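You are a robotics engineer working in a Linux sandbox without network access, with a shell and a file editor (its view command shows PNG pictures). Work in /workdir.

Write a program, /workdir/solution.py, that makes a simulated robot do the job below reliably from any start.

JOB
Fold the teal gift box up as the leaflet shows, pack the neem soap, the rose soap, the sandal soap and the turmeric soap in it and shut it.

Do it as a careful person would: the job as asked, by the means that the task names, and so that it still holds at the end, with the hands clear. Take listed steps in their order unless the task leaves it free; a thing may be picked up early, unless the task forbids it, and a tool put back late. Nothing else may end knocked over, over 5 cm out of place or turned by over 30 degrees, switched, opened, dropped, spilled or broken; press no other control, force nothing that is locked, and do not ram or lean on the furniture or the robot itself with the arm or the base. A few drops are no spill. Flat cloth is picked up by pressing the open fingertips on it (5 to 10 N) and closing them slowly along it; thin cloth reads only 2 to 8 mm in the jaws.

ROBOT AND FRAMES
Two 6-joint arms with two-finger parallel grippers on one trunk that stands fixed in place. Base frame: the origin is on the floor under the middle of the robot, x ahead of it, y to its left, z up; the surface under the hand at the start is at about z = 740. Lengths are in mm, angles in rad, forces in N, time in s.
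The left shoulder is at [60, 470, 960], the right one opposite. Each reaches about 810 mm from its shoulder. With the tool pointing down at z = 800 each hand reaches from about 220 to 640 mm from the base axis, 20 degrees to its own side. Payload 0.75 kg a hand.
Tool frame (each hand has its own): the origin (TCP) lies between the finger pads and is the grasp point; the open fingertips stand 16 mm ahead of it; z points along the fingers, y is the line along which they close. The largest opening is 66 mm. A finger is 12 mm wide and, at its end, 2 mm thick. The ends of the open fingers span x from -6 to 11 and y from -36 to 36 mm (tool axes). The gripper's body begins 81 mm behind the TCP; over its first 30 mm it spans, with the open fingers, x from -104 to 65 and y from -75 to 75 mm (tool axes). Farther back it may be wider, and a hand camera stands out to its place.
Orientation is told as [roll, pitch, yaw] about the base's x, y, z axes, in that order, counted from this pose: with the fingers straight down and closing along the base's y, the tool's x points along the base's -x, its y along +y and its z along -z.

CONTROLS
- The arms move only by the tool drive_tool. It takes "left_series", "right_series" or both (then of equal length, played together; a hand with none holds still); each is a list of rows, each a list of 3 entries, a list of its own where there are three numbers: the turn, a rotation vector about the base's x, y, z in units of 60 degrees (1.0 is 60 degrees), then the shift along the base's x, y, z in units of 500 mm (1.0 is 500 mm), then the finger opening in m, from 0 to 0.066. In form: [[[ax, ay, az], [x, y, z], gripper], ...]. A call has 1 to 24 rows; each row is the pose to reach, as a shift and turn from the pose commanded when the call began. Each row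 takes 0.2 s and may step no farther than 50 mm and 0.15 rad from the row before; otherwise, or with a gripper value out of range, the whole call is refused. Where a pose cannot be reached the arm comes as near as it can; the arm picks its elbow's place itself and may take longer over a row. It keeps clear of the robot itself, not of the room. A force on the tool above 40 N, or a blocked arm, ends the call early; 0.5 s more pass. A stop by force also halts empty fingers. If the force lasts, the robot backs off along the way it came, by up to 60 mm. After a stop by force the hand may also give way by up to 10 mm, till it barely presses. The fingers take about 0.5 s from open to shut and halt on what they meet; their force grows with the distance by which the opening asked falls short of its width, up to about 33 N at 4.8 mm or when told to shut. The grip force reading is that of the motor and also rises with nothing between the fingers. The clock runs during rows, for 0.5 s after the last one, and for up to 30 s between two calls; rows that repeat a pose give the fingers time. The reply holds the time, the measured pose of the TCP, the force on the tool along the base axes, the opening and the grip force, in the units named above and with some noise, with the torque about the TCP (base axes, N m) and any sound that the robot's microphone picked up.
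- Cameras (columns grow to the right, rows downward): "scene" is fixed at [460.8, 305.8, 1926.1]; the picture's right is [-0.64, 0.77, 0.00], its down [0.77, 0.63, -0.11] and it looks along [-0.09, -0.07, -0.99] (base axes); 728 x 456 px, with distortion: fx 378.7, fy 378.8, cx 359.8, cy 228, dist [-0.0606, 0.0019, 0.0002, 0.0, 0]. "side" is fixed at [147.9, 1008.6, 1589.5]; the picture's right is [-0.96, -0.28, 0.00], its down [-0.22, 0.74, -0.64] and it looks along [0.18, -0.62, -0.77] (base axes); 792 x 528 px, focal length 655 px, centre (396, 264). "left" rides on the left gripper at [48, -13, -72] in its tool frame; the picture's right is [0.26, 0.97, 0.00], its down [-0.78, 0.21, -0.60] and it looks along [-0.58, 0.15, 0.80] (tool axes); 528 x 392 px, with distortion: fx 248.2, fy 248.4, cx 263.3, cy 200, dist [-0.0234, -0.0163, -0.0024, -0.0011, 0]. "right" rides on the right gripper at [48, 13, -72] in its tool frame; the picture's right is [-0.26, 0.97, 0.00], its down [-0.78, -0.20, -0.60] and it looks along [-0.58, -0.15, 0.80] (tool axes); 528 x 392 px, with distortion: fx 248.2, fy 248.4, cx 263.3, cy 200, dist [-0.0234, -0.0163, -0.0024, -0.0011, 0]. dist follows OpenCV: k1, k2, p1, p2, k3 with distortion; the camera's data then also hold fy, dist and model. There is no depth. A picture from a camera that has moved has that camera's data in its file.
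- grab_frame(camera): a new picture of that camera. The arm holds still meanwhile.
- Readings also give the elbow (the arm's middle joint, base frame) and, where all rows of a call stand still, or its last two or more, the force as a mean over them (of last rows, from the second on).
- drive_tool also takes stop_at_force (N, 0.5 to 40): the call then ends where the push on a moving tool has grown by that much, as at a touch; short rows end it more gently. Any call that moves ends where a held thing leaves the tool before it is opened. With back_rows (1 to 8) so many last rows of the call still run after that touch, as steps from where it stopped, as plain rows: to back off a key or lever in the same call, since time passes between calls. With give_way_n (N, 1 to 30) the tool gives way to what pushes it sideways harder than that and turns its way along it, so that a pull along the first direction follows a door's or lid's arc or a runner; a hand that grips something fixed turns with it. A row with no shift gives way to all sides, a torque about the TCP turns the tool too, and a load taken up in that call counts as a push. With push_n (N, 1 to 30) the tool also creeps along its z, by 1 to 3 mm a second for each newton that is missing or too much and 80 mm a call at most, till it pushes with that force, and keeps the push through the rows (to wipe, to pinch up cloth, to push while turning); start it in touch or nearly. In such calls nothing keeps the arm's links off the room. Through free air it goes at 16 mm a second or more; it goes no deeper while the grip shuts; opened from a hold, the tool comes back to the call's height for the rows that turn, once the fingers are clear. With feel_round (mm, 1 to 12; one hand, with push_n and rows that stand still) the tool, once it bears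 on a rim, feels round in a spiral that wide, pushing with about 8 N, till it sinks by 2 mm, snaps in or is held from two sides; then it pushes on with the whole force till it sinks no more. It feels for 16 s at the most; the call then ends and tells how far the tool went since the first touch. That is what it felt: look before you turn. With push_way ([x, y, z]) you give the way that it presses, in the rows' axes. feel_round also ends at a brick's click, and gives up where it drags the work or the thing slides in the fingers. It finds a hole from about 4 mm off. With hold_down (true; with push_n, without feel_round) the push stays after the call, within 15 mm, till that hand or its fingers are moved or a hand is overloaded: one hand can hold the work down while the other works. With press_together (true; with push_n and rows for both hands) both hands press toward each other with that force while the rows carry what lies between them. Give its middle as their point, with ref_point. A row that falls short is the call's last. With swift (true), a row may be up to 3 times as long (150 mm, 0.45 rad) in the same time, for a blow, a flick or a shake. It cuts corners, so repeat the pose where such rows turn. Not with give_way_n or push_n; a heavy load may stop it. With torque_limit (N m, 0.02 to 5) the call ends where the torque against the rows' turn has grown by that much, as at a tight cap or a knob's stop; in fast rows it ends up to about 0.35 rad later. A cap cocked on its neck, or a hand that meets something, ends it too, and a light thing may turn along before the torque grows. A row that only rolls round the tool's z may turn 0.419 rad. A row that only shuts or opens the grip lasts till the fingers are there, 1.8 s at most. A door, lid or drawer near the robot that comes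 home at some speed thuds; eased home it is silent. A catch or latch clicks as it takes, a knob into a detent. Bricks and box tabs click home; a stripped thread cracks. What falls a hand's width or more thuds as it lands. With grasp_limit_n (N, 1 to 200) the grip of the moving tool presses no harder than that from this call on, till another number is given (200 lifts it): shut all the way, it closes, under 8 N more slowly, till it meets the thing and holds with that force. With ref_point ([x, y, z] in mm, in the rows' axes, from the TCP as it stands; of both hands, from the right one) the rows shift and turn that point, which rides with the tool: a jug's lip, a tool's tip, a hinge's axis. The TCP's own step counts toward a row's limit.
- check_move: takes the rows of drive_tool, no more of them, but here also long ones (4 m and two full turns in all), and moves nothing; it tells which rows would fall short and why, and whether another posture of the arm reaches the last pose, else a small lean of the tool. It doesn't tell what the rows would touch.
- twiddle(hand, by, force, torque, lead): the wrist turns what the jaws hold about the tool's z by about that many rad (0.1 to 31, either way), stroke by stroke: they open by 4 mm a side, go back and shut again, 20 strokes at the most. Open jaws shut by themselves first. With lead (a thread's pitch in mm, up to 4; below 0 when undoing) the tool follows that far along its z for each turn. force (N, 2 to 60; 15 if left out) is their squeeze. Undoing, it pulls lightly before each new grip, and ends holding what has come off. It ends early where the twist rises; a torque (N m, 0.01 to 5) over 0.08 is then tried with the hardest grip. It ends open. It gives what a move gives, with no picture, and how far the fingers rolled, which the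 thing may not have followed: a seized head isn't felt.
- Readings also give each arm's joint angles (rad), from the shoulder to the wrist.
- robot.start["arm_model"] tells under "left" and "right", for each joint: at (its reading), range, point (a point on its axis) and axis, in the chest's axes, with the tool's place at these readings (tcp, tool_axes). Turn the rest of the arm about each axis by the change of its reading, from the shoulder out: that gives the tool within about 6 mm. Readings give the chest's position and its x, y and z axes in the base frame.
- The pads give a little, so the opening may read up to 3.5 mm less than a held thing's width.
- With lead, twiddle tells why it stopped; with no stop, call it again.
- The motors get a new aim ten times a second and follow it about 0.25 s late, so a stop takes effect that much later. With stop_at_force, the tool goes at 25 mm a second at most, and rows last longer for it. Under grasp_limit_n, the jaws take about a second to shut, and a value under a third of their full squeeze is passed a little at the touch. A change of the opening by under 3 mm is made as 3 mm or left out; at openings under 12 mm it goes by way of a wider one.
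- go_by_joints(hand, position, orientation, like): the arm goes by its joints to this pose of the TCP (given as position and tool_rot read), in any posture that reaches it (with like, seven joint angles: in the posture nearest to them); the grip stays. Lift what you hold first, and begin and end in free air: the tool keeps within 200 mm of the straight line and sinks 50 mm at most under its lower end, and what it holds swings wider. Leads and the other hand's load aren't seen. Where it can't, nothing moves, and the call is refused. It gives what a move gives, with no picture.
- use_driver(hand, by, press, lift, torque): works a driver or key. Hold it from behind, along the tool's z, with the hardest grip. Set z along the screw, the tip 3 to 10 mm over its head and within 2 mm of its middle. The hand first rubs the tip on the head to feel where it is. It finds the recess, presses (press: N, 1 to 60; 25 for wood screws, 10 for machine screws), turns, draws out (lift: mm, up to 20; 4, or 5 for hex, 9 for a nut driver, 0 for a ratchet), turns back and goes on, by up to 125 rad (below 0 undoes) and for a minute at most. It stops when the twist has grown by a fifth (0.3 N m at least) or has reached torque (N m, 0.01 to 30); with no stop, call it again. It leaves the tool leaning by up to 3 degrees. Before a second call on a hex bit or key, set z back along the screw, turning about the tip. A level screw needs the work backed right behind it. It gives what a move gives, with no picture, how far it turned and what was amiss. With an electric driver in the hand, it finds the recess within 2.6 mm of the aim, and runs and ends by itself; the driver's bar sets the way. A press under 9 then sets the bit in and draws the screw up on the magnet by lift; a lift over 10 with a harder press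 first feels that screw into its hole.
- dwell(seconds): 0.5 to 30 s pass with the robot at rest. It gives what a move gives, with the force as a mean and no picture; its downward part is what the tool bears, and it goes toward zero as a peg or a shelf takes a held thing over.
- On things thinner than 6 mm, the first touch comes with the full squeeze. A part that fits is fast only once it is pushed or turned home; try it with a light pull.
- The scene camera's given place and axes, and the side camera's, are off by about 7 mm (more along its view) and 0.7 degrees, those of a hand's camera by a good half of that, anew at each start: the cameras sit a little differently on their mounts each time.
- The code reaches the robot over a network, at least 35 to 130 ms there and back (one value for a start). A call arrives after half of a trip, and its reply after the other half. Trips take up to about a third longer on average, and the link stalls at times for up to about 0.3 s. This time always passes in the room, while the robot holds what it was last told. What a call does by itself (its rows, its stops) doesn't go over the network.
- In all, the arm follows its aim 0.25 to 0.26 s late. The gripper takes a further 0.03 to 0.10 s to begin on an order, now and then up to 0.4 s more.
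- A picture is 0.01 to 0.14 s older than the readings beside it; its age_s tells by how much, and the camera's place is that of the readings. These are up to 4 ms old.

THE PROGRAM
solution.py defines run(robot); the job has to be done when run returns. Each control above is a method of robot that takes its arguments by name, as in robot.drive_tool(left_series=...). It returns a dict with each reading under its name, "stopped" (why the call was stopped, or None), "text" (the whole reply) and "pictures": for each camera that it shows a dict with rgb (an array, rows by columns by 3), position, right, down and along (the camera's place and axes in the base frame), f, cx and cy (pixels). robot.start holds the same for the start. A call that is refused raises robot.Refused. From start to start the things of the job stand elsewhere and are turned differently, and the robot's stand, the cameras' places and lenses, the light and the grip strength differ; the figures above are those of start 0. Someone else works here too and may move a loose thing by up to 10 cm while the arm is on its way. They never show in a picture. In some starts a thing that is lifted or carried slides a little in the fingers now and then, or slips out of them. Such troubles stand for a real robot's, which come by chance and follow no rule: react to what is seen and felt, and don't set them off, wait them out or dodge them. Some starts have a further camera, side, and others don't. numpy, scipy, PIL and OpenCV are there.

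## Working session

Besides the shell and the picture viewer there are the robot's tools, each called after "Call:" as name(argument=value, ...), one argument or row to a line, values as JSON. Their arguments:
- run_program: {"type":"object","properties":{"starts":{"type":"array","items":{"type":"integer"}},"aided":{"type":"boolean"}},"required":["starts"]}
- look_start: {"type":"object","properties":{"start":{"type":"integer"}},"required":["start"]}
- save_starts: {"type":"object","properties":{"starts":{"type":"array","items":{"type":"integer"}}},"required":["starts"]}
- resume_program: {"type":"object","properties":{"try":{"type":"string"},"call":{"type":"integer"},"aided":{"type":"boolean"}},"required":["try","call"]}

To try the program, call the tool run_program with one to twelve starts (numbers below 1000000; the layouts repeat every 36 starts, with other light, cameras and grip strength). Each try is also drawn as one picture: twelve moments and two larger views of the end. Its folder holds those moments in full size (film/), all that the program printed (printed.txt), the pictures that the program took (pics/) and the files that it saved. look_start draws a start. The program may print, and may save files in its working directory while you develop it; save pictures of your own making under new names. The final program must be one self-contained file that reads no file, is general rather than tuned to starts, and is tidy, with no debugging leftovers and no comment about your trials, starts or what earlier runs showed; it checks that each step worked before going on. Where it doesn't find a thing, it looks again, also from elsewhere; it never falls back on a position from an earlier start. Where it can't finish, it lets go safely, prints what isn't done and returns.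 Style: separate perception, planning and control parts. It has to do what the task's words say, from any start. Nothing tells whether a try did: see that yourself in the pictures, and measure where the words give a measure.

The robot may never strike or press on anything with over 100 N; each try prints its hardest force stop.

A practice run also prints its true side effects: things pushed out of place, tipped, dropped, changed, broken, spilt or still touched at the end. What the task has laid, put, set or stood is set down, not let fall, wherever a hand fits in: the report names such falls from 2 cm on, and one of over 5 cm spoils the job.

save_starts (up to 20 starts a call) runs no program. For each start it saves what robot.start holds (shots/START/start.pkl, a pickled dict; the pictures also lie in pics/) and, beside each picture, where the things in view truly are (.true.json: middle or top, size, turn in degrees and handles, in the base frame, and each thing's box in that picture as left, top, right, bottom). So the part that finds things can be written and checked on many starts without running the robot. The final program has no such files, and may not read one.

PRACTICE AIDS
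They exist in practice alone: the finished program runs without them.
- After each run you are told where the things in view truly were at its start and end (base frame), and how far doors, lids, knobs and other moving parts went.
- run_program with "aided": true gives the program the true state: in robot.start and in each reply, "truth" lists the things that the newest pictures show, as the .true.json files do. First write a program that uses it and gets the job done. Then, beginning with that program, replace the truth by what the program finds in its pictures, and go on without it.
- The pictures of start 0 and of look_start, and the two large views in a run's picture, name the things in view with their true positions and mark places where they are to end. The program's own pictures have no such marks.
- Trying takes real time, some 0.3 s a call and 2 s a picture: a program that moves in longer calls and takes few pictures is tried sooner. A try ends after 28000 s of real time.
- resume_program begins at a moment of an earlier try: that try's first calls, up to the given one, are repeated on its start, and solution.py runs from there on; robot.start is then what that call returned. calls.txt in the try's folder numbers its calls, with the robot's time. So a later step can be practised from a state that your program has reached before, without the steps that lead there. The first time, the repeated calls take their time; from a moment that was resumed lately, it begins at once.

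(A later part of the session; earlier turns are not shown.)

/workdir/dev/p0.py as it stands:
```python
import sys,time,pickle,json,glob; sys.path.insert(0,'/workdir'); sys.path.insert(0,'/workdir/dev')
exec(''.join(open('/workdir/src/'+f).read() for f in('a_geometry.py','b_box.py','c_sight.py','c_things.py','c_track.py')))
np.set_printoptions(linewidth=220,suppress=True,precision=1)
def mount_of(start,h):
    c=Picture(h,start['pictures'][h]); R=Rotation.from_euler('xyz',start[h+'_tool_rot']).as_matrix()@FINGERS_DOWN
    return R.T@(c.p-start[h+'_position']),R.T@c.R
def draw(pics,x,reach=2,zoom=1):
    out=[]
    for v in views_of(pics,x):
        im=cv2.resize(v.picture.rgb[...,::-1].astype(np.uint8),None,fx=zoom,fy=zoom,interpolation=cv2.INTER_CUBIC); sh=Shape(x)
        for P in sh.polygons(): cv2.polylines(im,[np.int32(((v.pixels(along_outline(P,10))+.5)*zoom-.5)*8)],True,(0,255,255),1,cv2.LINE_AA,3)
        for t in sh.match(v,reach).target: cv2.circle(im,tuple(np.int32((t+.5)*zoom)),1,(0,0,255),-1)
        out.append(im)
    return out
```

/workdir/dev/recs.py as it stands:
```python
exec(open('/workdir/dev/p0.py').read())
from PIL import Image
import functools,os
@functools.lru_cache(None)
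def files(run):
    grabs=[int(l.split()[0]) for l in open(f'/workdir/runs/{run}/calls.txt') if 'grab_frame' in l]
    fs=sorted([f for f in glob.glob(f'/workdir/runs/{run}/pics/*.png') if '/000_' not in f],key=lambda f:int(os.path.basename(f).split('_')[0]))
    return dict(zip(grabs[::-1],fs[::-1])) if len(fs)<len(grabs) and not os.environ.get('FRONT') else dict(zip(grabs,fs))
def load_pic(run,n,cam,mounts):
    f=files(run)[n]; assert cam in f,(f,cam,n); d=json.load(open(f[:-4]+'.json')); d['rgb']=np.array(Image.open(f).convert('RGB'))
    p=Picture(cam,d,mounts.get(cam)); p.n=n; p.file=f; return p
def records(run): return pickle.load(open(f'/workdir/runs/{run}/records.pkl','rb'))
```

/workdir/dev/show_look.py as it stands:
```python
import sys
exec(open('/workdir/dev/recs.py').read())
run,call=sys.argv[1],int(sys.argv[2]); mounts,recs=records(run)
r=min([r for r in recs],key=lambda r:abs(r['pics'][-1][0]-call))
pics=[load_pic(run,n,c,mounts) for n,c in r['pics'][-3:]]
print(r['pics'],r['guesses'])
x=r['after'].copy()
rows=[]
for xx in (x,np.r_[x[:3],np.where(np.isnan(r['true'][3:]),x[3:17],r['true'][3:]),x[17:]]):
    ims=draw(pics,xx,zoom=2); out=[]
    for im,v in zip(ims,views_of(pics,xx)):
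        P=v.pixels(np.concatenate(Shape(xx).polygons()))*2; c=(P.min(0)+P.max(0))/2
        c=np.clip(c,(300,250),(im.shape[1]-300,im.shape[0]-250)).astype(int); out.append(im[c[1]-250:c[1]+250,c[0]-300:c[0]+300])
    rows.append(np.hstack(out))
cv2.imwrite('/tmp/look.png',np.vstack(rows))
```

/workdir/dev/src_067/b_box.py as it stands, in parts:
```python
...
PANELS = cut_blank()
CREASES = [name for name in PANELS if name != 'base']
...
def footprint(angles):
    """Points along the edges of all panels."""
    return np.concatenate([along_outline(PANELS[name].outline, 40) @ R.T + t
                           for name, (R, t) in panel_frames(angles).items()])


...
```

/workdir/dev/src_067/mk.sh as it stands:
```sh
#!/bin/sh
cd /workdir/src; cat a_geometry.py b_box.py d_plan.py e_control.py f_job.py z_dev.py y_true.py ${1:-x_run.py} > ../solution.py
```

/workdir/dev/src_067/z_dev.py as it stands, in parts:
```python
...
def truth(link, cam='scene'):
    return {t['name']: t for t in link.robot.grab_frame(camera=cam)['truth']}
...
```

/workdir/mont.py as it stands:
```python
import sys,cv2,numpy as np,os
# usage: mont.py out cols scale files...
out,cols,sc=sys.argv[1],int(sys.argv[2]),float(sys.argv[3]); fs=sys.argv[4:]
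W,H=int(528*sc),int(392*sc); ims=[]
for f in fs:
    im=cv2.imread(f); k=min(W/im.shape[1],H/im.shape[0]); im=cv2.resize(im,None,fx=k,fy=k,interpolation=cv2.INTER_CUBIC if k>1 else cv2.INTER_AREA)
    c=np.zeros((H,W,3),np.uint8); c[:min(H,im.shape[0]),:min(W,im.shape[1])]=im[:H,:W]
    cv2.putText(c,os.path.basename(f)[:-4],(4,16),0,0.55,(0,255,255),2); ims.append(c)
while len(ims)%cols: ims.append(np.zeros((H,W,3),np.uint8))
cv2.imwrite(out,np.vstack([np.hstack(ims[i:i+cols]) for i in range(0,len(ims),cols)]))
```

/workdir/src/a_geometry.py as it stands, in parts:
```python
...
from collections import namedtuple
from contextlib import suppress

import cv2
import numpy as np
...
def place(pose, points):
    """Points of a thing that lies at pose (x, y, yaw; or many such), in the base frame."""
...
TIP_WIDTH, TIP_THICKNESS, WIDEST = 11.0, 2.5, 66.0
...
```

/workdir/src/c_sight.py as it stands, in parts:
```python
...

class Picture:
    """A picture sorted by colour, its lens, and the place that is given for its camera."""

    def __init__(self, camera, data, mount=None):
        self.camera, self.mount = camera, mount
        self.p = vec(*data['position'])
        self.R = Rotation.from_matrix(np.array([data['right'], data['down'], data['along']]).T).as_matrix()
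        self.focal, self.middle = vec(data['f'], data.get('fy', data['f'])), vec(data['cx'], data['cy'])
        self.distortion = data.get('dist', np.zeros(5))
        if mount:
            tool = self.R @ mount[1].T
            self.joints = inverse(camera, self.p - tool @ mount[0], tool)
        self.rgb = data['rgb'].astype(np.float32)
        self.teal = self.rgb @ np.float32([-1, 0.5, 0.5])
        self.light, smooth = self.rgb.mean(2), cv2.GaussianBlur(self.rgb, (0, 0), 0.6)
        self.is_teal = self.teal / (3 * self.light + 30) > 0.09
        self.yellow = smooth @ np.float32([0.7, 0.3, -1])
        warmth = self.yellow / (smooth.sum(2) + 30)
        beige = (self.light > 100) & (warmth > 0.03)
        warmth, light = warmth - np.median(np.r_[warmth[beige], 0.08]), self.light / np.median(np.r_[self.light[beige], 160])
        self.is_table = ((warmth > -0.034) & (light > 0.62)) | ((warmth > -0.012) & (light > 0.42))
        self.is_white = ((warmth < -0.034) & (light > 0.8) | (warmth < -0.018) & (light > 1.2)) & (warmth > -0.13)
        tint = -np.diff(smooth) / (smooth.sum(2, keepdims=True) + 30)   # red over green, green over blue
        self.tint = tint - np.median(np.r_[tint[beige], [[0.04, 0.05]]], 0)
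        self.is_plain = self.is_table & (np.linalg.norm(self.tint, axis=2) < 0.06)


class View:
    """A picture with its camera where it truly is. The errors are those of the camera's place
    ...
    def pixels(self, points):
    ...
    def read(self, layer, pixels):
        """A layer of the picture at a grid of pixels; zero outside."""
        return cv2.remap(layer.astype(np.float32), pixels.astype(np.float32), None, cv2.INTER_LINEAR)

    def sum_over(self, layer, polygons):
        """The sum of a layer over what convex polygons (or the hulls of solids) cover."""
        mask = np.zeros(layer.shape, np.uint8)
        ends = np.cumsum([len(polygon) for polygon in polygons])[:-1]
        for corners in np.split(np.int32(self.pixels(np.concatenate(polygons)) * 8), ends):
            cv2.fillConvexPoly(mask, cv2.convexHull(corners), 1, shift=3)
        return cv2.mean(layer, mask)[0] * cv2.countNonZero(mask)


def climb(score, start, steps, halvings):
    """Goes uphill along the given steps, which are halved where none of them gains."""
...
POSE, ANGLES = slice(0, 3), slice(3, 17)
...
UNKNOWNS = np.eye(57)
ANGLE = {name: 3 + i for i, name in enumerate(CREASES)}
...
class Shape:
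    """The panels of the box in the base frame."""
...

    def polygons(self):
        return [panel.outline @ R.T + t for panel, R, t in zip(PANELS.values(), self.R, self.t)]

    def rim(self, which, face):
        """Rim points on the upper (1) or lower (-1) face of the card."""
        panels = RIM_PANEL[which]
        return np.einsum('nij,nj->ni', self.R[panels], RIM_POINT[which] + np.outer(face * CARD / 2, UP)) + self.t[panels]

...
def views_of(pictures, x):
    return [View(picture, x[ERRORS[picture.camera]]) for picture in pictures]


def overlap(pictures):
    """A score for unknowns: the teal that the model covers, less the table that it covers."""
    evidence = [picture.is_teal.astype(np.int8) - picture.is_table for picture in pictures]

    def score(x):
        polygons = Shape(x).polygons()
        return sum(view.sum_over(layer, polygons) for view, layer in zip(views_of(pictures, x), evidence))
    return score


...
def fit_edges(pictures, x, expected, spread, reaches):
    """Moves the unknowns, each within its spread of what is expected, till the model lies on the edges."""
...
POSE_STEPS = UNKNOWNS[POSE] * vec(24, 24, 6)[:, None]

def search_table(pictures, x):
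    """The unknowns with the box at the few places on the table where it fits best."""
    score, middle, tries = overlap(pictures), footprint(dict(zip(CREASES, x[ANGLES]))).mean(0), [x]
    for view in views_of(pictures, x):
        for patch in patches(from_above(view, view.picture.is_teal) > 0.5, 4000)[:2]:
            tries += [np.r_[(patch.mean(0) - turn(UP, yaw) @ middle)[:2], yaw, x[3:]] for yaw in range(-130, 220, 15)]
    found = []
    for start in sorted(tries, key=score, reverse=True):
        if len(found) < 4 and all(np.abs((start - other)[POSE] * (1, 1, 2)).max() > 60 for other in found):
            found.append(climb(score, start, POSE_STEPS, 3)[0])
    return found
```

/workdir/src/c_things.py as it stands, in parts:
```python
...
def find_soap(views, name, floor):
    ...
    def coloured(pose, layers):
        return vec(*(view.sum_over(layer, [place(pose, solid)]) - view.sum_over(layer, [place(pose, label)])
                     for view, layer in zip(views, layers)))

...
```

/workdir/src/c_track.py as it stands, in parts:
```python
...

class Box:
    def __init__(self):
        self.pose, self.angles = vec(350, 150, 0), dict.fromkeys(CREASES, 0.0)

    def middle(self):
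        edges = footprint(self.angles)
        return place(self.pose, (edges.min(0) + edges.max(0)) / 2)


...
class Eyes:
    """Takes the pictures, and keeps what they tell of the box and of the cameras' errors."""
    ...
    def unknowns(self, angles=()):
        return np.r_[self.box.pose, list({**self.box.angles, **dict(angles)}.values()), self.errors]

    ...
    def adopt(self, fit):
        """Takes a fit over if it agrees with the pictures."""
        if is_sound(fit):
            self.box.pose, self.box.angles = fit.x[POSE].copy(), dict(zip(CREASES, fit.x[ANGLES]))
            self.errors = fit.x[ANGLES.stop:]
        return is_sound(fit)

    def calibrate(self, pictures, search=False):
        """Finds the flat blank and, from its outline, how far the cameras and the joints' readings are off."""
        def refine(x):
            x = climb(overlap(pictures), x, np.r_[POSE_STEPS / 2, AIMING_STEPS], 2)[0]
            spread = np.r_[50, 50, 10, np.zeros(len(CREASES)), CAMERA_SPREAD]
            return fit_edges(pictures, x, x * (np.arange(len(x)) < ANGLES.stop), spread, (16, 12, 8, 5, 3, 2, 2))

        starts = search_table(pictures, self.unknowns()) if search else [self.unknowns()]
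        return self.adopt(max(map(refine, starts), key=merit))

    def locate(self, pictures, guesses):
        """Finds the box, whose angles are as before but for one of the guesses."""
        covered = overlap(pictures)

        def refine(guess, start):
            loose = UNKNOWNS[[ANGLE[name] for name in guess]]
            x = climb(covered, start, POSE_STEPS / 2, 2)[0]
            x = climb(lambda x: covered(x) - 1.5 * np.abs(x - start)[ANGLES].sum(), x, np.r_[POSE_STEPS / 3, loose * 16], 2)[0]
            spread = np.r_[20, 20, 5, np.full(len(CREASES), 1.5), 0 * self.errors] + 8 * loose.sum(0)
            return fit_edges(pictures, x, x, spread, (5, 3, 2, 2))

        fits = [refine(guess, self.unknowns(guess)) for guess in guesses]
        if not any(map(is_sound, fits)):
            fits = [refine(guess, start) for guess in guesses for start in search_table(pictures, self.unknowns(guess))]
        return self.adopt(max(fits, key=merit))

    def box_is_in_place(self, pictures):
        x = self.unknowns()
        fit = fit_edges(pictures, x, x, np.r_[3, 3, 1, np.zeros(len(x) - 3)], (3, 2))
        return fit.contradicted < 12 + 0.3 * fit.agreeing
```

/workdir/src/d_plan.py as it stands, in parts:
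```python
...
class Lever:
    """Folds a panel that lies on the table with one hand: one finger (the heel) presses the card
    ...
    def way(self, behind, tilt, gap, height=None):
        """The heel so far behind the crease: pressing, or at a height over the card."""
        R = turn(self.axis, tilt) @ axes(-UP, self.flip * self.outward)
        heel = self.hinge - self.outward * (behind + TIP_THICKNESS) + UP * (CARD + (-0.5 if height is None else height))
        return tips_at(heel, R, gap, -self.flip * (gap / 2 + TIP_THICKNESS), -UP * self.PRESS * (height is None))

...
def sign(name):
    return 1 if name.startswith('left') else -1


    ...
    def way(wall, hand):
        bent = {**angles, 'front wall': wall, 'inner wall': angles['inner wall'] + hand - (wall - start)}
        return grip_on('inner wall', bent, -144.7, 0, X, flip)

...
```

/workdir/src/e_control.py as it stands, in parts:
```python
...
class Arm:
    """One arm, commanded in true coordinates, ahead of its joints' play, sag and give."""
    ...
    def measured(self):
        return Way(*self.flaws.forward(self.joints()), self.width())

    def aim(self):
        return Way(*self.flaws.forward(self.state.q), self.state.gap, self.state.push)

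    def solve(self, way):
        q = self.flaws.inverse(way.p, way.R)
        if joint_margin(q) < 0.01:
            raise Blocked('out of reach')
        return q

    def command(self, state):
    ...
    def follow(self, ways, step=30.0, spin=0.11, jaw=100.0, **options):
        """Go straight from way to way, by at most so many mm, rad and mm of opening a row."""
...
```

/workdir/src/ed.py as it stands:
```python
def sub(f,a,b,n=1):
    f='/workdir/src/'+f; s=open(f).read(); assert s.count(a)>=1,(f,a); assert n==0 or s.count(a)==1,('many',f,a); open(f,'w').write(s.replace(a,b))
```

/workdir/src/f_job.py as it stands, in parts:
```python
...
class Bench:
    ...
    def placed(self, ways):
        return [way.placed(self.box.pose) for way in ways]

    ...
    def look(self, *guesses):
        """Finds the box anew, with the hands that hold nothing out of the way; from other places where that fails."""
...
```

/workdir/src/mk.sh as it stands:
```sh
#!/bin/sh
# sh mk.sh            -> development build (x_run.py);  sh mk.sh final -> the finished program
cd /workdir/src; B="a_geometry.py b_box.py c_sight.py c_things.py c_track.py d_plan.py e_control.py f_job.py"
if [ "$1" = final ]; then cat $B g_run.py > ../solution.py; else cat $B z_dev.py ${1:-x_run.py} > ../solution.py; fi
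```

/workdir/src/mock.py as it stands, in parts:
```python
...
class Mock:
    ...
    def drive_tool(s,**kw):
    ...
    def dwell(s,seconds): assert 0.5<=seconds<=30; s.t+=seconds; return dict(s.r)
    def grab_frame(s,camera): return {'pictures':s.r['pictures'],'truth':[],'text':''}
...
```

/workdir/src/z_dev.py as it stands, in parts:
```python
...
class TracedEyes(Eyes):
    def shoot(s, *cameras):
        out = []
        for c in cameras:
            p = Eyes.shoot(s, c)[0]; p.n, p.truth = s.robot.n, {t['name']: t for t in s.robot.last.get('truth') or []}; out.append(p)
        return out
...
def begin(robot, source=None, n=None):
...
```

```bash
cd /workdir/src; cat > x_run.py <<'E'
def run(robot):
    def state(tag, cams=('right',)):
        th = {}
        for c in cams: th.update({t['name']: t for t in robot.grab_frame(camera=c).get('truth') or []})
        r = robot.dwell(seconds=0.5); b = th.get('teal gift box')
        print(tag, b and (b['centre'], b['tilt']), r['right_position'], r['right_width'], r['right_force'], r['right_grip_force'])
    def go(*rows, **k): return robot.drive_tool(right_series=[[[0, 0, 0], [x / 500, y / 500, z / 500], g / 1000] for x, y, z, g in rows], **k)
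    state('start', ('right', 'left'))
    go((0, 0, 5, 66), (0, 0, 10, 66), (0, 0, 25, 66), (0, 0, 40, 66)); state('lifted', ('right', 'left'))
    # rub it off: come down again without force, and slide the hand backwards along the fingers
    go((0, 0, -10, 66), (0, 0, -30, 66)); state('down')
    go((0, 0, 0, 50), (0, 0, 0, 30), (0, 0, 0, 10)); state('shut')
    go((0, 0, 10, 10), (0, 0, 35, 10)); state('lifted', ('right', 'left'))
E
sh mk.sh
```

```text
(no output)
```

Call:
resume_program(
  try="072_start10",
  call=174,
  aided=true,
)

```text
start 10: the program ran to its end; ended at 336 s after 17 calls; force stops 0; side effects: soap dish was pushed out of place; picture: runs/076_start10/film.png
truly, at the start (base frame, mm): teal gift box middle [274.0, 34.0, 741.0], turned -83.0 degrees; neem soap middle [314.0, -264.0, 754.0], turned 48.0 degrees; teal gift box inside top [275.0, 34.0, 743.0], turned -83.0 degrees; rose soap middle [373.0, -323.0, 754.0], turned 43.0 degrees; sandal soap middle [387.0, -190.0, 754.0], turned 41.0 degrees; turmeric soap middle [446.0, -249.0, 754.0], turned 47.0 degrees; teal gift box back wall middle [364.0, 46.0, 741.0], turned to -0.0 degrees (shut 90.0, open 0.0); teal gift box right side middle [289.0, -91.0, 741.0], turned to 0.0 degrees (shut 90.0, open 0.0); teal gift box right back ear middle [379.0, -79.0, 741.0], turned to 0.0 degrees (shut 90.0, open 0.0); teal gift box front wall middle [183.0, 23.0, 741.0], turned to -0.0 degrees (shut 90.0, open 0.0); teal gift box right front ear middle [198.0, -102.0, 741.0], turned to -0.0 degrees (shut 90.0, open 0.0); teal gift box wall top middle [156.0, 19.0, 741.0], turned to -0.0 degrees (shut 90.0, open 0.0); teal gift box lid middle [448.0, 56.0, 741.0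], turned to -0.0 degrees (shut 90.0, open 0.0); teal gift box left side middle [258.0, 159.0, 741.0], turned to 0.0 degrees (shut 90.0, open 0.0); teal gift box inner wall middle [130.0, 16.0, 741.0], turned to -0.0 degrees (shut 90.0, open 0.0); teal gift box right lid wing middle [466.0, -57.0, 741.0], turned to 0.0 degrees (shut 90.0, open 0.0)
truly, at the end (base frame, mm): teal gift box middle [365.0, -45.0, 742.0], turned -66.0 degrees; neem soap middle [371.0, -380.0, 754.0], turned 48.0 degrees; teal gift box inside top [366.0, -44.0, 743.0], turned -66.0 degrees; rose soap middle [431.0, -439.0, 754.0], turned 43.0 degrees; sandal soap middle [445.0, -306.0, 754.0], turned 41.0 degrees; turmeric soap middle [504.0, -366.0, 754.0], turned 47.0 degrees; teal gift box right side middle [415.0, -158.0, 751.0], turned to 24.0 degrees (shut 90.0, open 0.0); teal gift box right front ear middle [330.0, -195.0, 751.0], turned to 0.1 degrees (shut 90.0, open 0.0); teal gift box front wall middle [282.0, -81.0, 742.0], turned to 0.1 degrees (shut 90.0, open 0.0); teal gift box right back ear middle [497.0, -121.0, 751.0], turned to 0.2 degrees (shut 90.0, open 0.0); teal gift box wall top middle [257.0, -92.0, 742.0], turned to -0.0 degrees (shut 90.0, open 0.0); teal gift box inner wall middle [232.0, -103.0, 742.0], turned to -0.0 degrees (shut 90.0, open 0.0); teal gift box back wall middle [448.0, -8.0, 742.0], turned to -0.0 degrees (shut 90.0, open 0.0); teal gift box left side middle [322.0, 51.0, 765.0], turned to 81.7 degrees (shut 90.0, open 0.0); teal gift box left front ear middle [237.0, 14.0, 765.0], turned to -1.0 degrees (shut 90.0, open 0.0); guest soap tray middle [438.0, -373.0, 747.0], turned -45.0 degrees
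truly, parts that move: teal gift box back wall turns from 90 (shut) to 0 (open) degrees: -0 at the start, -0 to 1 on the way, -0 at the end; teal gift box right side turns from 90 (shut) to 0 (open) degrees: 0 at the start, 0 to 24 on the way, 24 at the end; teal gift box right back ear turns from 90 (shut) to 0 (open) degrees: 0 at the start, 0 to 0.2 on the way, 0.2 at the end; teal gift box front wall turns from 90 (shut) to 0 (open) degrees: -0 at the start, -0 to 0.1 on the way, 0.1 at the end; teal gift box right front ear turns from 90 (shut) to 0 (open) degrees: -0 at the start, -0 to 0.2 on the way, 0.1 at the end; teal gift box wall top turns from 90 (shut) to 0 (open) degrees: -0 at the start, -0 to -0 on the way, -0 at the end; teal gift box lid turns from 90 (shut) to 0 (open) degrees: -0 at the start, -0 to -0 on the way, -0 at the end; teal gift box left side turns from 90 (shut) to 0 (open) degrees: 0 at the start, 0 to 82 on the way, 81.7 at the end
start ([374.0, -45.0, 742.0], 0) [375.5, -155.9, 774.2] 63.5 [2.1, 1.0, 13.0] 0.0
lifted ([363.0, -48.0, 756.0], 4) [367.9, -159.3, 788.9] 66.0 [7.7, 11.6, -9.3] 0.2
down ([365.0, -45.0, 742.0], 0) [368.3, -156.8, 776.1] 66.0 [-6.9, -12.1, 5.8] 0.2
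shut ([365.0, -45.0, 742.0], 0) [368.6, -155.8, 775.7] 10.0 [-2.4, -4.9, 5.3] 0.1
lifted ([365.0, -45.0, 742.0], 0) [367.3, -158.1, 794.8] 10.0 [7.2, 11.6, -7.9] 0.1
```

```bash
cd /workdir; python3 - <<'E'
exec(open('/workdir/dev/recs.py').read())
f=files('072_start3'); print({k:os.path.basename(v) for k,v in f.items() if 530<k<566})
L=[v for k,v in f.items() if 530<k<556 and 'left' in v]
os.system('python3 mont.py /tmp/m.png 3 1.1 '+' '.join(L))
E
sed -n '540,552p' runs/072_start3/calls.txt
```

```text
{533: '562_scene.png', 534: '563_left.png', 537: '566_scene.png', 538: '567_left.png', 540: '569_scene.png', 541: '570_left.png', 543: '572_scene.png', 544: '573_left.png', 550: '579_scene.png', 551: '580_left.png', 552: '581_right.png', 555: '584_left.png', 559: '588_right.png', 562: '591_scene.png', 563: '592_left.png', 564: '593_right.png'}
540 1015.0 s grab_frame
541 1015.2 s grab_frame
542 1016.5 s drive_tool
543 1016.6 s grab_frame
544 1016.8 s grab_frame
545 1019.1 s drive_tool
546 1024.7 s drive_tool
547 1026.7 s drive_tool
548 1032.1 s drive_tool
549 1032.9 s drive_tool
550 1033.1 s grab_frame
551 1033.2 s grab_frame
552 1033.4 s grab_frame
```

View /tmp/m.png

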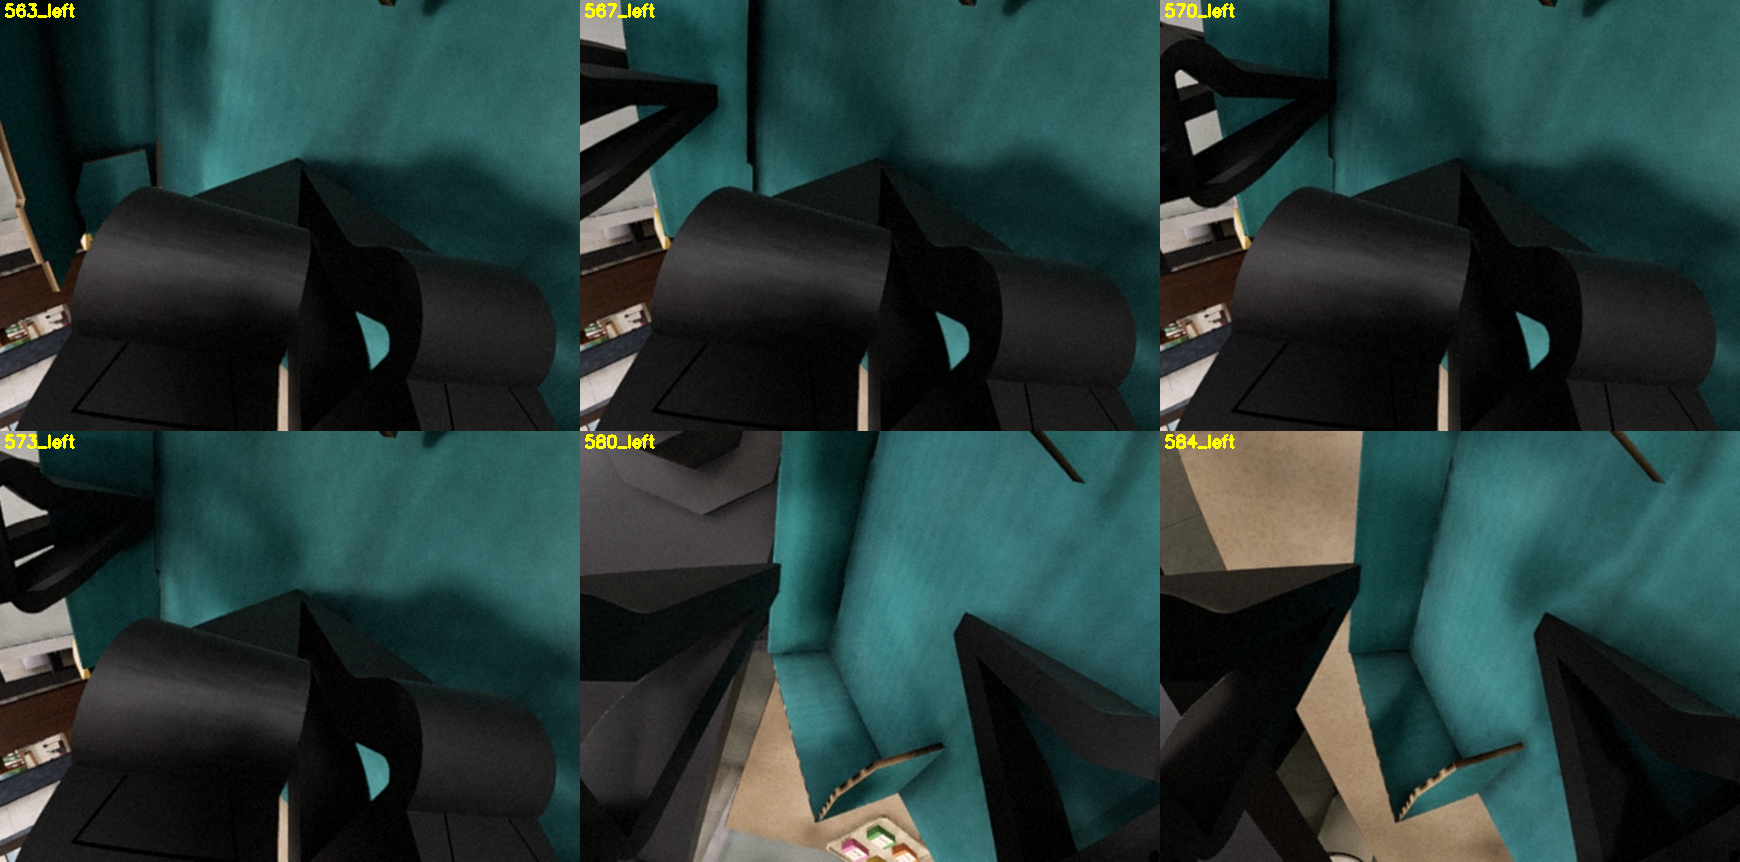

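```bash
cd /workdir/src; cat > x_run.py <<'E'
def run(robot):
    def state(tag, cams=('right',)):
        th = {}
        for c in cams: th.update({t['name']: t for t in robot.grab_frame(camera=c).get('truth') or []})
        r = robot.dwell(seconds=0.5); b = th.get('teal gift box')
        print(tag, b and (b['centre'], b['tilt']), r['right_position'], r['right_width'], r['right_force'], r['right_grip_force'])
        return b and b['centre'][2] > 745
    def go(*rows, **k): return robot.drive_tool(right_series=[[[0, 0, 0], [x / 500, y / 500, z / 500], g / 1000] for x, y, z, g in rows], **k)
    go((0, 0, 5, 66), (0, 0, 10, 66), (0, 0, 24, 66)); state('unloaded')
    go(*[(0.28 * s, -0.62 * s, 0.73 * s, 66) for s in (7, 14, 21, 28)])
    if not state('along normal'): return
    go(*[(0.28 * s, -0.62 * s, 0.73 * s, 66) for s in (-7, -14, -21, -40)]); state('down')
    go((0, 0, 10, 66), (0, 0, 35, 66))
    if not state('up again'): return
    go((0, 0, 0, 60), (0, 0, 0, 55)); state('shut a little in the air')
    go((0, 0, 0, 10), (0, 0, 0, 10)); state('shut in the air')
E
sh mk.sh
```

```text
(no output)
```

Call:
resume_program(
  try="072_start10",
  call=174,
  aided=true,
)

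```text
start 10: the program ran to its end; ended at 332 s after 12 calls; force stops 0; side effects: soap dish was pushed out of place; picture: runs/077_start10/film.png
truly, at the start (base frame, mm): teal gift box middle [274.0, 34.0, 741.0], turned -83.0 degrees; neem soap middle [314.0, -264.0, 754.0], turned 48.0 degrees; teal gift box inside top [275.0, 34.0, 743.0], turned -83.0 degrees; rose soap middle [373.0, -323.0, 754.0], turned 43.0 degrees; sandal soap middle [387.0, -190.0, 754.0], turned 41.0 degrees; turmeric soap middle [446.0, -249.0, 754.0], turned 47.0 degrees; teal gift box back wall middle [364.0, 46.0, 741.0], turned to -0.0 degrees (shut 90.0, open 0.0); teal gift box right side middle [289.0, -91.0, 741.0], turned to 0.0 degrees (shut 90.0, open 0.0); teal gift box right back ear middle [379.0, -79.0, 741.0], turned to 0.0 degrees (shut 90.0, open 0.0); teal gift box front wall middle [183.0, 23.0, 741.0], turned to -0.0 degrees (shut 90.0, open 0.0); teal gift box right front ear middle [198.0, -102.0, 741.0], turned to -0.0 degrees (shut 90.0, open 0.0); teal gift box wall top middle [156.0, 19.0, 741.0], turned to -0.0 degrees (shut 90.0, open 0.0); teal gift box lid middle [448.0, 56.0, 741.0], turned to -0.0 degrees (shut 90.0, open 0.0); teal gift box left side middle [258.0, 159.0, 741.0], turned to 0.0 degrees (shut 90.0, open 0.0); teal gift box inner wall middle [130.0, 16.0, 741.0], turned to -0.0 degrees (shut 90.0, open 0.0); teal gift box right lid wing middle [466.0, -57.0, 741.0], turned to 0.0 degrees (shut 90.0, open 0.0)
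truly, at the end (base frame, mm): teal gift box middle [362.0, -38.0, 742.0], turned -66.0 degrees; neem soap middle [371.0, -380.0, 754.0], turned 48.0 degrees; teal gift box inside top [363.0, -37.0, 743.0], turned -66.0 degrees; rose soap middle [431.0, -439.0, 754.0], turned 43.0 degrees; sandal soap middle [445.0, -306.0, 754.0], turned 41.0 degrees; turmeric soap middle [504.0, -366.0, 754.0], turned 47.0 degrees; teal gift box right side middle [413.0, -150.0, 751.0], turned to 24.0 degrees (shut 90.0, open 0.0); teal gift box right front ear middle [328.0, -188.0, 751.0], turned to 0.1 degrees (shut 90.0, open 0.0); teal gift box front wall middle [279.0, -75.0, 742.0], turned to 0.0 degrees (shut 90.0, open 0.0); teal gift box right back ear middle [495.0, -113.0, 752.0], turned to 0.6 degrees (shut 90.0, open 0.0); teal gift box wall top middle [254.0, -86.0, 742.0], turned to -0.0 degrees (shut 90.0, open 0.0); teal gift box inner wall middle [230.0, -97.0, 742.0], turned to -0.0 degrees (shut 90.0, open 0.0); teal gift box back wall middle [445.0, 0.0, 742.0], turned to -0.0 degrees (shut 90.0, open 0.0); teal gift box left side middle [319.0, 58.0, 765.0], turned to 81.6 degrees (shut 90.0, open 0.0); teal gift box left front ear middle [234.0, 21.0, 765.0], turned to -1.0 degrees (shut 90.0, open 0.0); teal gift box right lid wing middle [572.0, -69.0, 742.0], turned to 0.7 degrees (shut 90.0, open 0.0)
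truly, parts that move: teal gift box back wall turns from 90 (shut) to 0 (open) degrees: -0 at the start, -0.1 to 1.9 on the way, -0 at the end; teal gift box right side turns from 90 (shut) to 0 (open) degrees: 0 at the start, 0 to 24 on the way, 24 at the end; teal gift box right back ear turns from 90 (shut) to 0 (open) degrees: 0 at the start, 0 to 0.6 on the way, 0.6 at the end; teal gift box front wall turns from 90 (shut) to 0 (open) degrees: -0 at the start, -0.1 to 0.1 on the way, 0 at the end; teal gift box right front ear turns from 90 (shut) to 0 (open) degrees: -0 at the start, -0 to 0.2 on the way, 0.1 at the end; teal gift box wall top turns from 90 (shut) to 0 (open) degrees: -0 at the start, -0 to -0 on the way, -0 at the end; teal gift box lid turns from 90 (shut) to 0 (open) degrees: -0 at the start, -0 to -0 on the way, -0 at the end; teal gift box left side turns from 90 (shut) to 0 (open) degrees: 0 at the start, 0 to 82 on the way, 81.6 at the end
unloaded ([367.0, -45.0, 744.0], 2) [369.2, -156.8, 778.9] 65.8 [8.5, 13.0, -5.9] 0.1
along normal ([368.0, -64.0, 762.0], 4) [373.4, -175.2, 794.7] 66.0 [8.5, 16.5, -8.3] 0.1
down ([362.0, -38.0, 748.0], 2) [366.8, -149.6, 780.2] 66.0 [-7.8, -15.7, 3.8] 0.1
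up again ([362.0, -38.0, 742.0], 0) [363.6, -152.9, 799.0] 66.0 [4.2, 7.2, -8.6] 0.1
```

```bash
cd /workdir/src; cat > x_run.py <<'E'
def run(robot):
    job = begin(robot, '072_start10', 162); arm = job.arms['right']
    lever = [l for l in (Lever('right side', a, 1) for a in (-35, 35)) if l.hinge[0] < 0][0]
    w = lever.way(12, 47, WIDEST).placed(job.box.pose)
    arm.state = Arm.State(arm.solve(w), np.zeros(6), 66, w.push); arm.commanded = arm.command(arm.state)
    def state(tag):
        b = job.eyes.shoot('right')[0].truth.get('teal gift box'); print(tag, b and (b['centre'], b['tilt']), arm.measured().p - arm.aim().p)
    arm.follow(job.placed([lever.way(12, 47, WIDEST, 0), lever.way(12, 35, WIDEST, 0),  lever.way(12, 20, WIDEST, 0)])); state('rocked')
    arm.follow(job.placed([lever.way(12, 20, WIDEST, 3), lever.way(12, 20, WIDEST, 25)])); state('up')
E
sh mk.sh
```

```text
(no output)
```

Call:
resume_program(
  try="072_start10",
  call=174,
  aided=true,
)

```text
start 10: the program ran to its end; ended at 325 s after 4 calls; force stops 0; side effects: soap dish was pushed out of place; picture: runs/078_start10/film.png
truly, at the start (base frame, mm): teal gift box middle [274.0, 34.0, 741.0], turned -83.0 degrees; neem soap middle [314.0, -264.0, 754.0], turned 48.0 degrees; teal gift box inside top [275.0, 34.0, 743.0], turned -83.0 degrees; rose soap middle [373.0, -323.0, 754.0], turned 43.0 degrees; sandal soap middle [387.0, -190.0, 754.0], turned 41.0 degrees; turmeric soap middle [446.0, -249.0, 754.0], turned 47.0 degrees; teal gift box back wall middle [364.0, 46.0, 741.0], turned to -0.0 degrees (shut 90.0, open 0.0); teal gift box right side middle [289.0, -91.0, 741.0], turned to 0.0 degrees (shut 90.0, open 0.0); teal gift box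 right back ear middle [379.0, -79.0, 741.0], turned to 0.0 degrees (shut 90.0, open 0.0); teal gift box front wall middle [183.0, 23.0, 741.0], turned to -0.0 degrees (shut 90.0, open 0.0); teal gift box right front ear middle [198.0, -102.0, 741.0], turned to -0.0 degrees (shut 90.0, open 0.0); teal gift box wall top middle [156.0, 19.0, 741.0], turned to -0.0 degrees (shut 90.0, open 0.0); teal gift box lid middle [448.0, 56.0, 741.0], turned to -0.0 degrees (shut 90.0, open 0.0); teal gift box left side middle [258.0, 159.0, 741.0], turned to 0.0 degrees (shut 90.0, open 0.0); teal gift box inner wall middle [130.0, 16.0, 741.0], turned to -0.0 degrees (shut 90.0, open 0.0); teal gift box right lid wing middle [466.0, -57.0, 741.0], turned to 0.0 degrees (shut 90.0, open 0.0)
truly, at the end (base frame, mm): teal gift box middle [374.0, -45.0, 742.0], turned -65.0 degrees; neem soap middle [371.0, -380.0, 754.0], turned 48.0 degrees; teal gift box inside top [376.0, -44.0, 743.0], turned -65.0 degrees; rose soap middle [431.0, -439.0, 754.0], turned 43.0 degrees; sandal soap middle [445.0, -306.0, 754.0], turned 41.0 degrees; turmeric soap middle [504.0, -366.0, 754.0], turned 47.0 degrees; teal gift box right side middle [427.0, -157.0, 751.0], turned to 24.0 degrees (shut 90.0, open 0.0); teal gift box right front ear middle [343.0, -196.0, 751.0], turned to 0.2 degrees (shut 90.0, open 0.0); teal gift box right back ear middle [508.0, -118.0, 751.0], turned to 0.0 degrees (shut 90.0, open 0.0); teal gift box front wall middle [292.0, -83.0, 742.0], turned to 0.1 degrees (shut 90.0, open 0.0); teal gift box wall top middle [267.0, -95.0, 742.0], turned to -0.0 degrees (shut 90.0, open 0.0); teal gift box inner wall middle [243.0, -107.0, 742.0], turned to -0.0 degrees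 (shut 90.0, open 0.0); teal gift box back wall middle [456.0, -6.0, 742.0], turned to -0.0 degrees (shut 90.0, open 0.0); guest soap tray middle [438.0, -373.0, 747.0], turned -45.0 degrees; teal gift box right lid wing middle [585.0, -72.0, 742.0], turned to 0.6 degrees (shut 90.0, open 0.0); teal gift box left side middle [329.0, 50.0, 765.0], turned to 81.7 degrees (shut 90.0, open 0.0)
truly, parts that move: teal gift box back wall turns from 90 (shut) to 0 (open) degrees: -0 at the start, -0 to -0 on the way, -0 at the end; teal gift box right side turns from 90 (shut) to 0 (open) degrees: 0 at the start, 0 to 24 on the way, 24 at the end; teal gift box right back ear turns from 90 (shut) to 0 (open) degrees: 0 at the start, 0 to 0.1 on the way, 0 at the end; teal gift box front wall turns from 90 (shut) to 0 (open) degrees: -0 at the start, -0 to 0.1 on the way, 0.1 at the end; teal gift box right front ear turns from 90 (shut) to 0 (open) degrees: -0 at the start, -0 to 0.2 on the way, 0.2 at the end; teal gift box wall top turns from 90 (shut) to 0 (open) degrees: -0 at the start, -0 to -0 on the way, -0 at the end; teal gift box lid turns from 90 (shut) to 0 (open) degrees: -0 at the start, -0 to -0 on the way, -0 at the end; teal gift box left side turns from 90 (shut) to 0 (open) degrees: 0 at the start, 0 to 82 on the way, 81.7 at the end
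rocked ([374.0, -45.0, 742.0], 0) [ 2. -1.  1.]
up ([374.0, -45.0, 742.0], 0) [ 3. -0.  1.]
```

```bash
cd /workdir/src
python3 - <<'E'
from ed import sub
sub('c_sight.py','''        self.is_plain = self.is_table & (np.linalg.norm(self.tint, axis=2) < 0.06)
''','''        self.is_plain = self.is_table & (np.linalg.norm(self.tint, axis=2) < 0.06)
        lit = np.percentile(np.r_[self.light[self.is_teal], 1], 85)
        self.kind = np.uint8(np.where(self.is_teal, shade((0.8 - self.light / lit) / 0.35), self.is_table))
''')
sub('c_sight.py','''class Picture:
''','''def shade(darkness):
    """Teal is sorted into the shades 2 (as lying card) to 6 (as standing card); 1 is the table, 0 all else."""
    return 2 + np.round(4 * np.clip(darkness, 0, 1))


# How well what is seen (columns) agrees with the shade that the model expects there (rows).
AGREEMENT = np.zeros((16, 16), np.int8)
AGREEMENT[2:7, 1], AGREEMENT[2:7, 2:7] = -5, 5 - np.abs(np.arange(5) - np.arange(5)[:, None])


class Picture:
''')
sub('c_sight.py','''    def sum_over(self, layer, polygons):
        """The sum of a layer over what convex polygons (or the hulls of solids) cover."""
        mask = np.zeros(layer.shape, np.uint8)
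        ends = np.cumsum([len(polygon) for polygon in polygons])[:-1]
        for corners in np.split(np.int32(self.pixels(np.concatenate(polygons)) * 8), ends):
            cv2.fillConvexPoly(mask, cv2.convexHull(corners), 1, shift=3)
        return cv2.mean(layer, mask)[0] * cv2.countNonZero(mask)
''','''    def paint(self, polygons, values):
        """A picture of convex polygons (or the hulls of solids), the higher over the lower."""
        canvas = np.zeros(self.picture.light.shape, np.uint8)
        ends = np.cumsum([len(polygon) for polygon in polygons])[:-1]
        corners = np.split(np.int32(self.pixels(np.concatenate(polygons)) * 8), ends)
        for i in np.argsort([polygon[:, 2].sum() / len(polygon) for polygon in polygons]):
            cv2.fillConvexPoly(canvas, cv2.convexHull(corners[i]), int(values[i]), shift=3)
        return canvas

    def sum_over(self, layer, solid):
        mask = self.paint([solid], [1])
        return cv2.mean(layer, mask)[0] * cv2.countNonZero(mask)
''')
sub('c_sight.py','''    def rim(self, which, face):''','''    def likeness(self, view):
        """The pixels of teal that the panels cover in their own shade, less those of the table."""
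        upward = np.sign(((view.p - self.t) * self.R[:, :, 2]).sum(1)) * self.R[:, 2, 2]
        expected = view.paint(self.polygons, 16 * shade((0.6 - upward) / 0.55))
        return cv2.sumElems(cv2.LUT(expected + view.picture.kind, AGREEMENT.ravel()))[0] / 5

    def rim(self, which, face):''')
sub('c_sight.py','''
    def polygons(self):
        return [panel.outline @ R.T + t for panel, R, t in zip(PANELS.values(), self.R, self.t)]
''','''        self.polygons = [panel.outline @ R.T + t for panel, R, t in zip(PANELS.values(), self.R, self.t)]
''')
sub('c_sight.py','''def overlap(pictures):
    """A score for unknowns: the teal that the model covers, less the table that it covers."""
    evidence = [picture.is_teal.astype(np.int8) - picture.is_table for picture in pictures]

    def score(x):
        polygons = Shape(x).polygons()
        return sum(view.sum_over(layer, polygons) for view, layer in zip(views_of(pictures, x), evidence))
    return score
''','''def likeness(views, x):
    return sum(map(Shape(x).likeness, views))
''')
sub('c_sight.py','''def search_table(pictures, x):
    """The unknowns with the box at the few places on the table where it fits best."""
    score, middle, tries = overlap(pictures), footprint(dict(zip(CREASES, x[ANGLES]))).mean(0), [x]
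    for view in views_of(pictures, x):
''','''def search_table(views, x):
    """The unknowns with the box at the few places on the table where it fits best."""
    score, middle, tries = partial(likeness, views), footprint(dict(zip(CREASES, x[ANGLES]))).mean(0), [x]
    for view in views:
''')
sub('a_geometry.py','from contextlib import suppress\n','from contextlib import suppress\nfrom functools import partial\n')
sub('c_things.py','view.sum_over(layer, [place(pose, solid)]) - view.sum_over(layer, [place(pose, label)])','view.sum_over(layer, place(pose, solid)) - view.sum_over(layer, place(pose, label))')
sub('c_track.py','x = climb(overlap(pictures), x, np.r_','x = climb(lambda x: likeness(views_of(pictures, x), x), x, np.r_')
sub('c_track.py','search_table(pictures, self.unknowns()) if','search_table(self.views(pictures), self.unknowns()) if')
s=open('c_track.py').read(); a=s.index('    def locate('); b=s.index('    def box_is_in_place')
s=s[:a]+'''    def locate(self, pictures, guesses):
        """Finds the box, whose angles are likely to be as before but for one of the guesses."""
        views = self.views(pictures)
        loose = [name for name in CREASES if any(name in guess for guess in guesses)]
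        steps = np.r_[POSE_STEPS / 4, UNKNOWNS[[ANGLE[name] for name in loose]] * 8]
        freedom = np.array([name in loose for name in CREASES])

        def score(expected, x):
            change = np.abs(x - expected)[ANGLES]
            return likeness(views, x) - np.where(freedom, 0.8 * change, np.minimum(6 * change, 120 + 0.5 * change)).sum()

        def refine(starts):
            rough = [climb(partial(score, x), x, POSE_STEPS / 2, 2)[0] for x in starts]
            expected, (x, _) = max(((x, climb(partial(score, x), x, steps * 2, 2)) for x in rough), key=lambda pair: pair[1][1])
            for name in sorted(SWEEPS, key=lambda name: name not in loose):
                x = max([x, *(x + UNKNOWNS[ANGLE[name]] * (angle - x[ANGLE[name]]) for angle in SWEEPS[name])],
                        key=partial(score, expected))
            changed = np.abs(x - expected)[ANGLES] > 0
            x = climb(partial(score, expected), x, np.r_[POSE_STEPS / 8, UNKNOWNS[ANGLES][changed | freedom] * 5], 1)[0]
            return fit_edges(pictures, x, x, np.r_[20, 20, 5, 2 + 4 * (changed | freedom), 0 * self.errors], (5, 3, 2, 2))

        starts = [self.unknowns(guess) for guess in guesses]
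        return self.adopt(refine(starts)) or self.adopt(refine([x for start in starts for x in search_table(views, start)]))

'''+s[b:]
s=s.replace('''

class Box:''','''# The angles at which each crease is looked for. That of the wall's narrow top does not show apart from the inner wall's.
SWEEPS = {name: np.arange(-50 if name.endswith('ear') else 0, 111, 10) for name in CREASES if name != 'wall top'}


class Box:''',1)
open('c_track.py','w').write(s)
E
cd ..; sed -i 's/polygons()/polygons/' dev/p0.py dev/show_look.py
cat > dev/relook.py <<'E'
import sys
exec(open('/workdir/dev/recs.py').read())
SHORT = {n: ''.join(w[0] for w in n.split()) for n in CREASES}
def filled(recs):
    T=np.array([r['true'] for r in recs]); out=T.copy()
    for j in range(3,17):
        k=np.flatnonzero(~np.isnan(T[:,j]))
        for i in np.flatnonzero(np.isnan(T[:,j])):
            a,b=k[k<i],k[k>i]
            if len(a) and len(b) and abs(T[a[-1],j]-T[b[0],j])<4: out[i,j]=T[b[0],j]
    return out
allerr=[]
for run in sys.argv[1:]:
    mounts,recs=records(run); T=filled(recs); angles=None; n=0; t0=time.time()
    for r,true in zip(recs,T):
        if r['kind']!='look' or np.isnan(true[0]) or r['th']['teal gift box']['centre'][2]>748: continue
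        pics=[load_pic(run,k,c,mounts) for k,c in r['pics']]
        e=Eyes.__new__(Eyes); e.box=Box(); b=r['before']; e.box.pose=b[:3].copy(); e.box.angles=dict(angles or zip(CREASES,b[3:17])); e.errors=b[17:]
        fits=[]; e.adopt=lambda f:(fits.append(f),Eyes.adopt(e,f))[1]
        ok=e.locate(pics,r['guesses']); x=fits[-1].x; angles=e.box.angles; err=x[:17]-true; n+=1
        iw,wt=ANGLE['inner wall'],ANGLE['wall top']; err[iw]+=err[wt]; err[wt]=0; allerr.append(err)
        bad=[c for c in CREASES if abs(err[ANGLE[c]])>6]
        if bad or not ok or len(fits)>1 or np.abs(err[:2]).max()>3.5: print(run,r['pics'][-1][0],ok,len(fits),f'{fits[-1].agreeing}/{fits[-1].contradicted}',err[:3],*[f'{SHORT[c]}={x[ANGLE[c]]:.0f}({true[ANGLE[c]]:.0f})' for c in bad])
    print(run,n,'looks',round((time.time()-t0)/max(n,1),1),'s each')
print('rms',np.sqrt(np.nanmean(np.array(allerr)**2,0)))
E
(python3 dev/relook.py 072_start33 072_start6 072_start10 > /tmp/a.txt 2>&1 &  python3 dev/relook.py 072_start3 072_start19 > /tmp/b.txt 2>&1; wait); cat /tmp/a.txt /tmp/b.txt
```

```text
072_start33 40 True 1 406/0 [-5.3 -0.4  0.4]
072_start33 21 looks 1.3 s each
072_start6 32 True 1 411/0 [ 3.7 -0.2  0.4]
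072_start6 45 True 1 394/1 [4.6 0.6 0.5]
072_start6 106 True 1 367/9 [ 0.6 -0.3  0.4] iw=67(-0)
072_start6 123 True 1 364/12 [ 1.1 -0.3  0.1] iw=67(-0)
072_start6 139 True 1 401/13 [ 1.1 -1.   0.3] iw=67(-0)
072_start6 260 False 2 167/54 [-0.7 -0.1  0.2] rs=66(88)
072_start6 276 False 2 165/48 [-0.7  0.4  0.2] rs=67(88) rfe=75(84) rbe=7(-26)
072_start6 299 False 2 155/50 [-0.9  1.1  0.3] rs=64(88)
072_start6 371 True 1 242/12 [-0.7  1.   0.1] lbe=75(87)
072_start6 392 True 1 241/18 [-0.9  1.4  0. ] ls=91(78) lbe=86(93)
072_start6 414 True 1 247/17 [-0.7  1.  -0.2] ls=91(76) lbe=86(93)
072_start6 436 True 1 227/15 [-1.2  1.3 -0.3] ls=91(77)
072_start6 22 looks 1.9 s each
072_start10 46 True 1 404/53 [-1.9 -1.1  0.3] fw=60(0)
072_start10 7 looks 1.0 s each
rms [ 1.5  0.8  0.2  8.6  0.  17.2  0.4  0.5  0.7  3.7  1.3  2.6  0.6  5.6  2.4  5.2  0.4]
072_start3 32 True 1 450/2 [ 0.7 -3.9  0.3]
072_start3 45 True 1 400/3 [ 1.6 -4.   0.2]
072_start3 267 True 1 177/7 [-1.3  0.4 -0.4] rfe=78(86)
072_start3 474 True 1 278/1 [-1.4  1.3 -0.1] iw=-6(3)
072_start3 488 True 1 284/2 [-1.   1.   0.1] iw=-7(3)
072_start3 504 True 1 300/2 [-1.2  1.2  0.1] iw=-12(4)
072_start3 526 True 1 176/38 [0.8 0.8 0.3] iw=-11(4)
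072_start3 29 looks 1.3 s each
072_start19 31 True 1 435/0 [ 4.2 -0.7  0.2]
072_start19 44 True 1 426/4 [3.9 0.4 0.3]
072_start19 24 looks 1.4 s each
rms [1.2 1.8 0.2 1.6 0.  2.3 0.9 0.9 1.1 1.6 1.3 2.1 1.1 1.2 2.9 0.6 1.1]
```

```bash
cd /workdir; cat > dev/show_look.py <<'E'
import sys
exec(open('/workdir/dev/recs.py').read())
rows=[]
for arg in sys.argv[1:]:
    run,call=arg.split(':'); mounts,recs=records(run)
    r=min(recs,key=lambda r:abs(r['pics'][-1][0]-int(call)))
    pics=[load_pic(run,n,c,mounts) for n,c in r['pics'][-3:]]
    x=r['after'].copy(); xx=np.r_[x[:3],np.where(np.isnan(r['true'][3:]),x[3:17],r['true'][3:]),x[17:]]
    out=[]; ims=draw(pics,xx,zoom=1.5)
    for im,v in zip(ims,views_of(pics,xx)):
        pal=np.uint8([[0,0,0],[120,170,200],[255,255,255],[255,220,150],[255,160,60],[200,60,160],[0,0,255]]); k=cv2.resize(pal[v.picture.kind],None,fx=1.5,fy=1.5,interpolation=cv2.INTER_NEAREST)
        P=v.pixels(np.concatenate(Shape(xx).polygons))*1.5; c=(P.min(0)+P.max(0))/2
        c=np.clip(c,(160,170),(im.shape[1]-160,im.shape[0]-170)).astype(int); out+=[a[c[1]-170:c[1]+170,c[0]-160:c[0]+160] for a in (im,k)]
    rows.append(np.hstack(out))
cv2.imwrite('/tmp/look.png',np.vstack(rows))
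E
python3 dev/show_look.py 072_start6:106 072_start6:260 072_start10:46 072_start6:414
```

```text
(no output)
```

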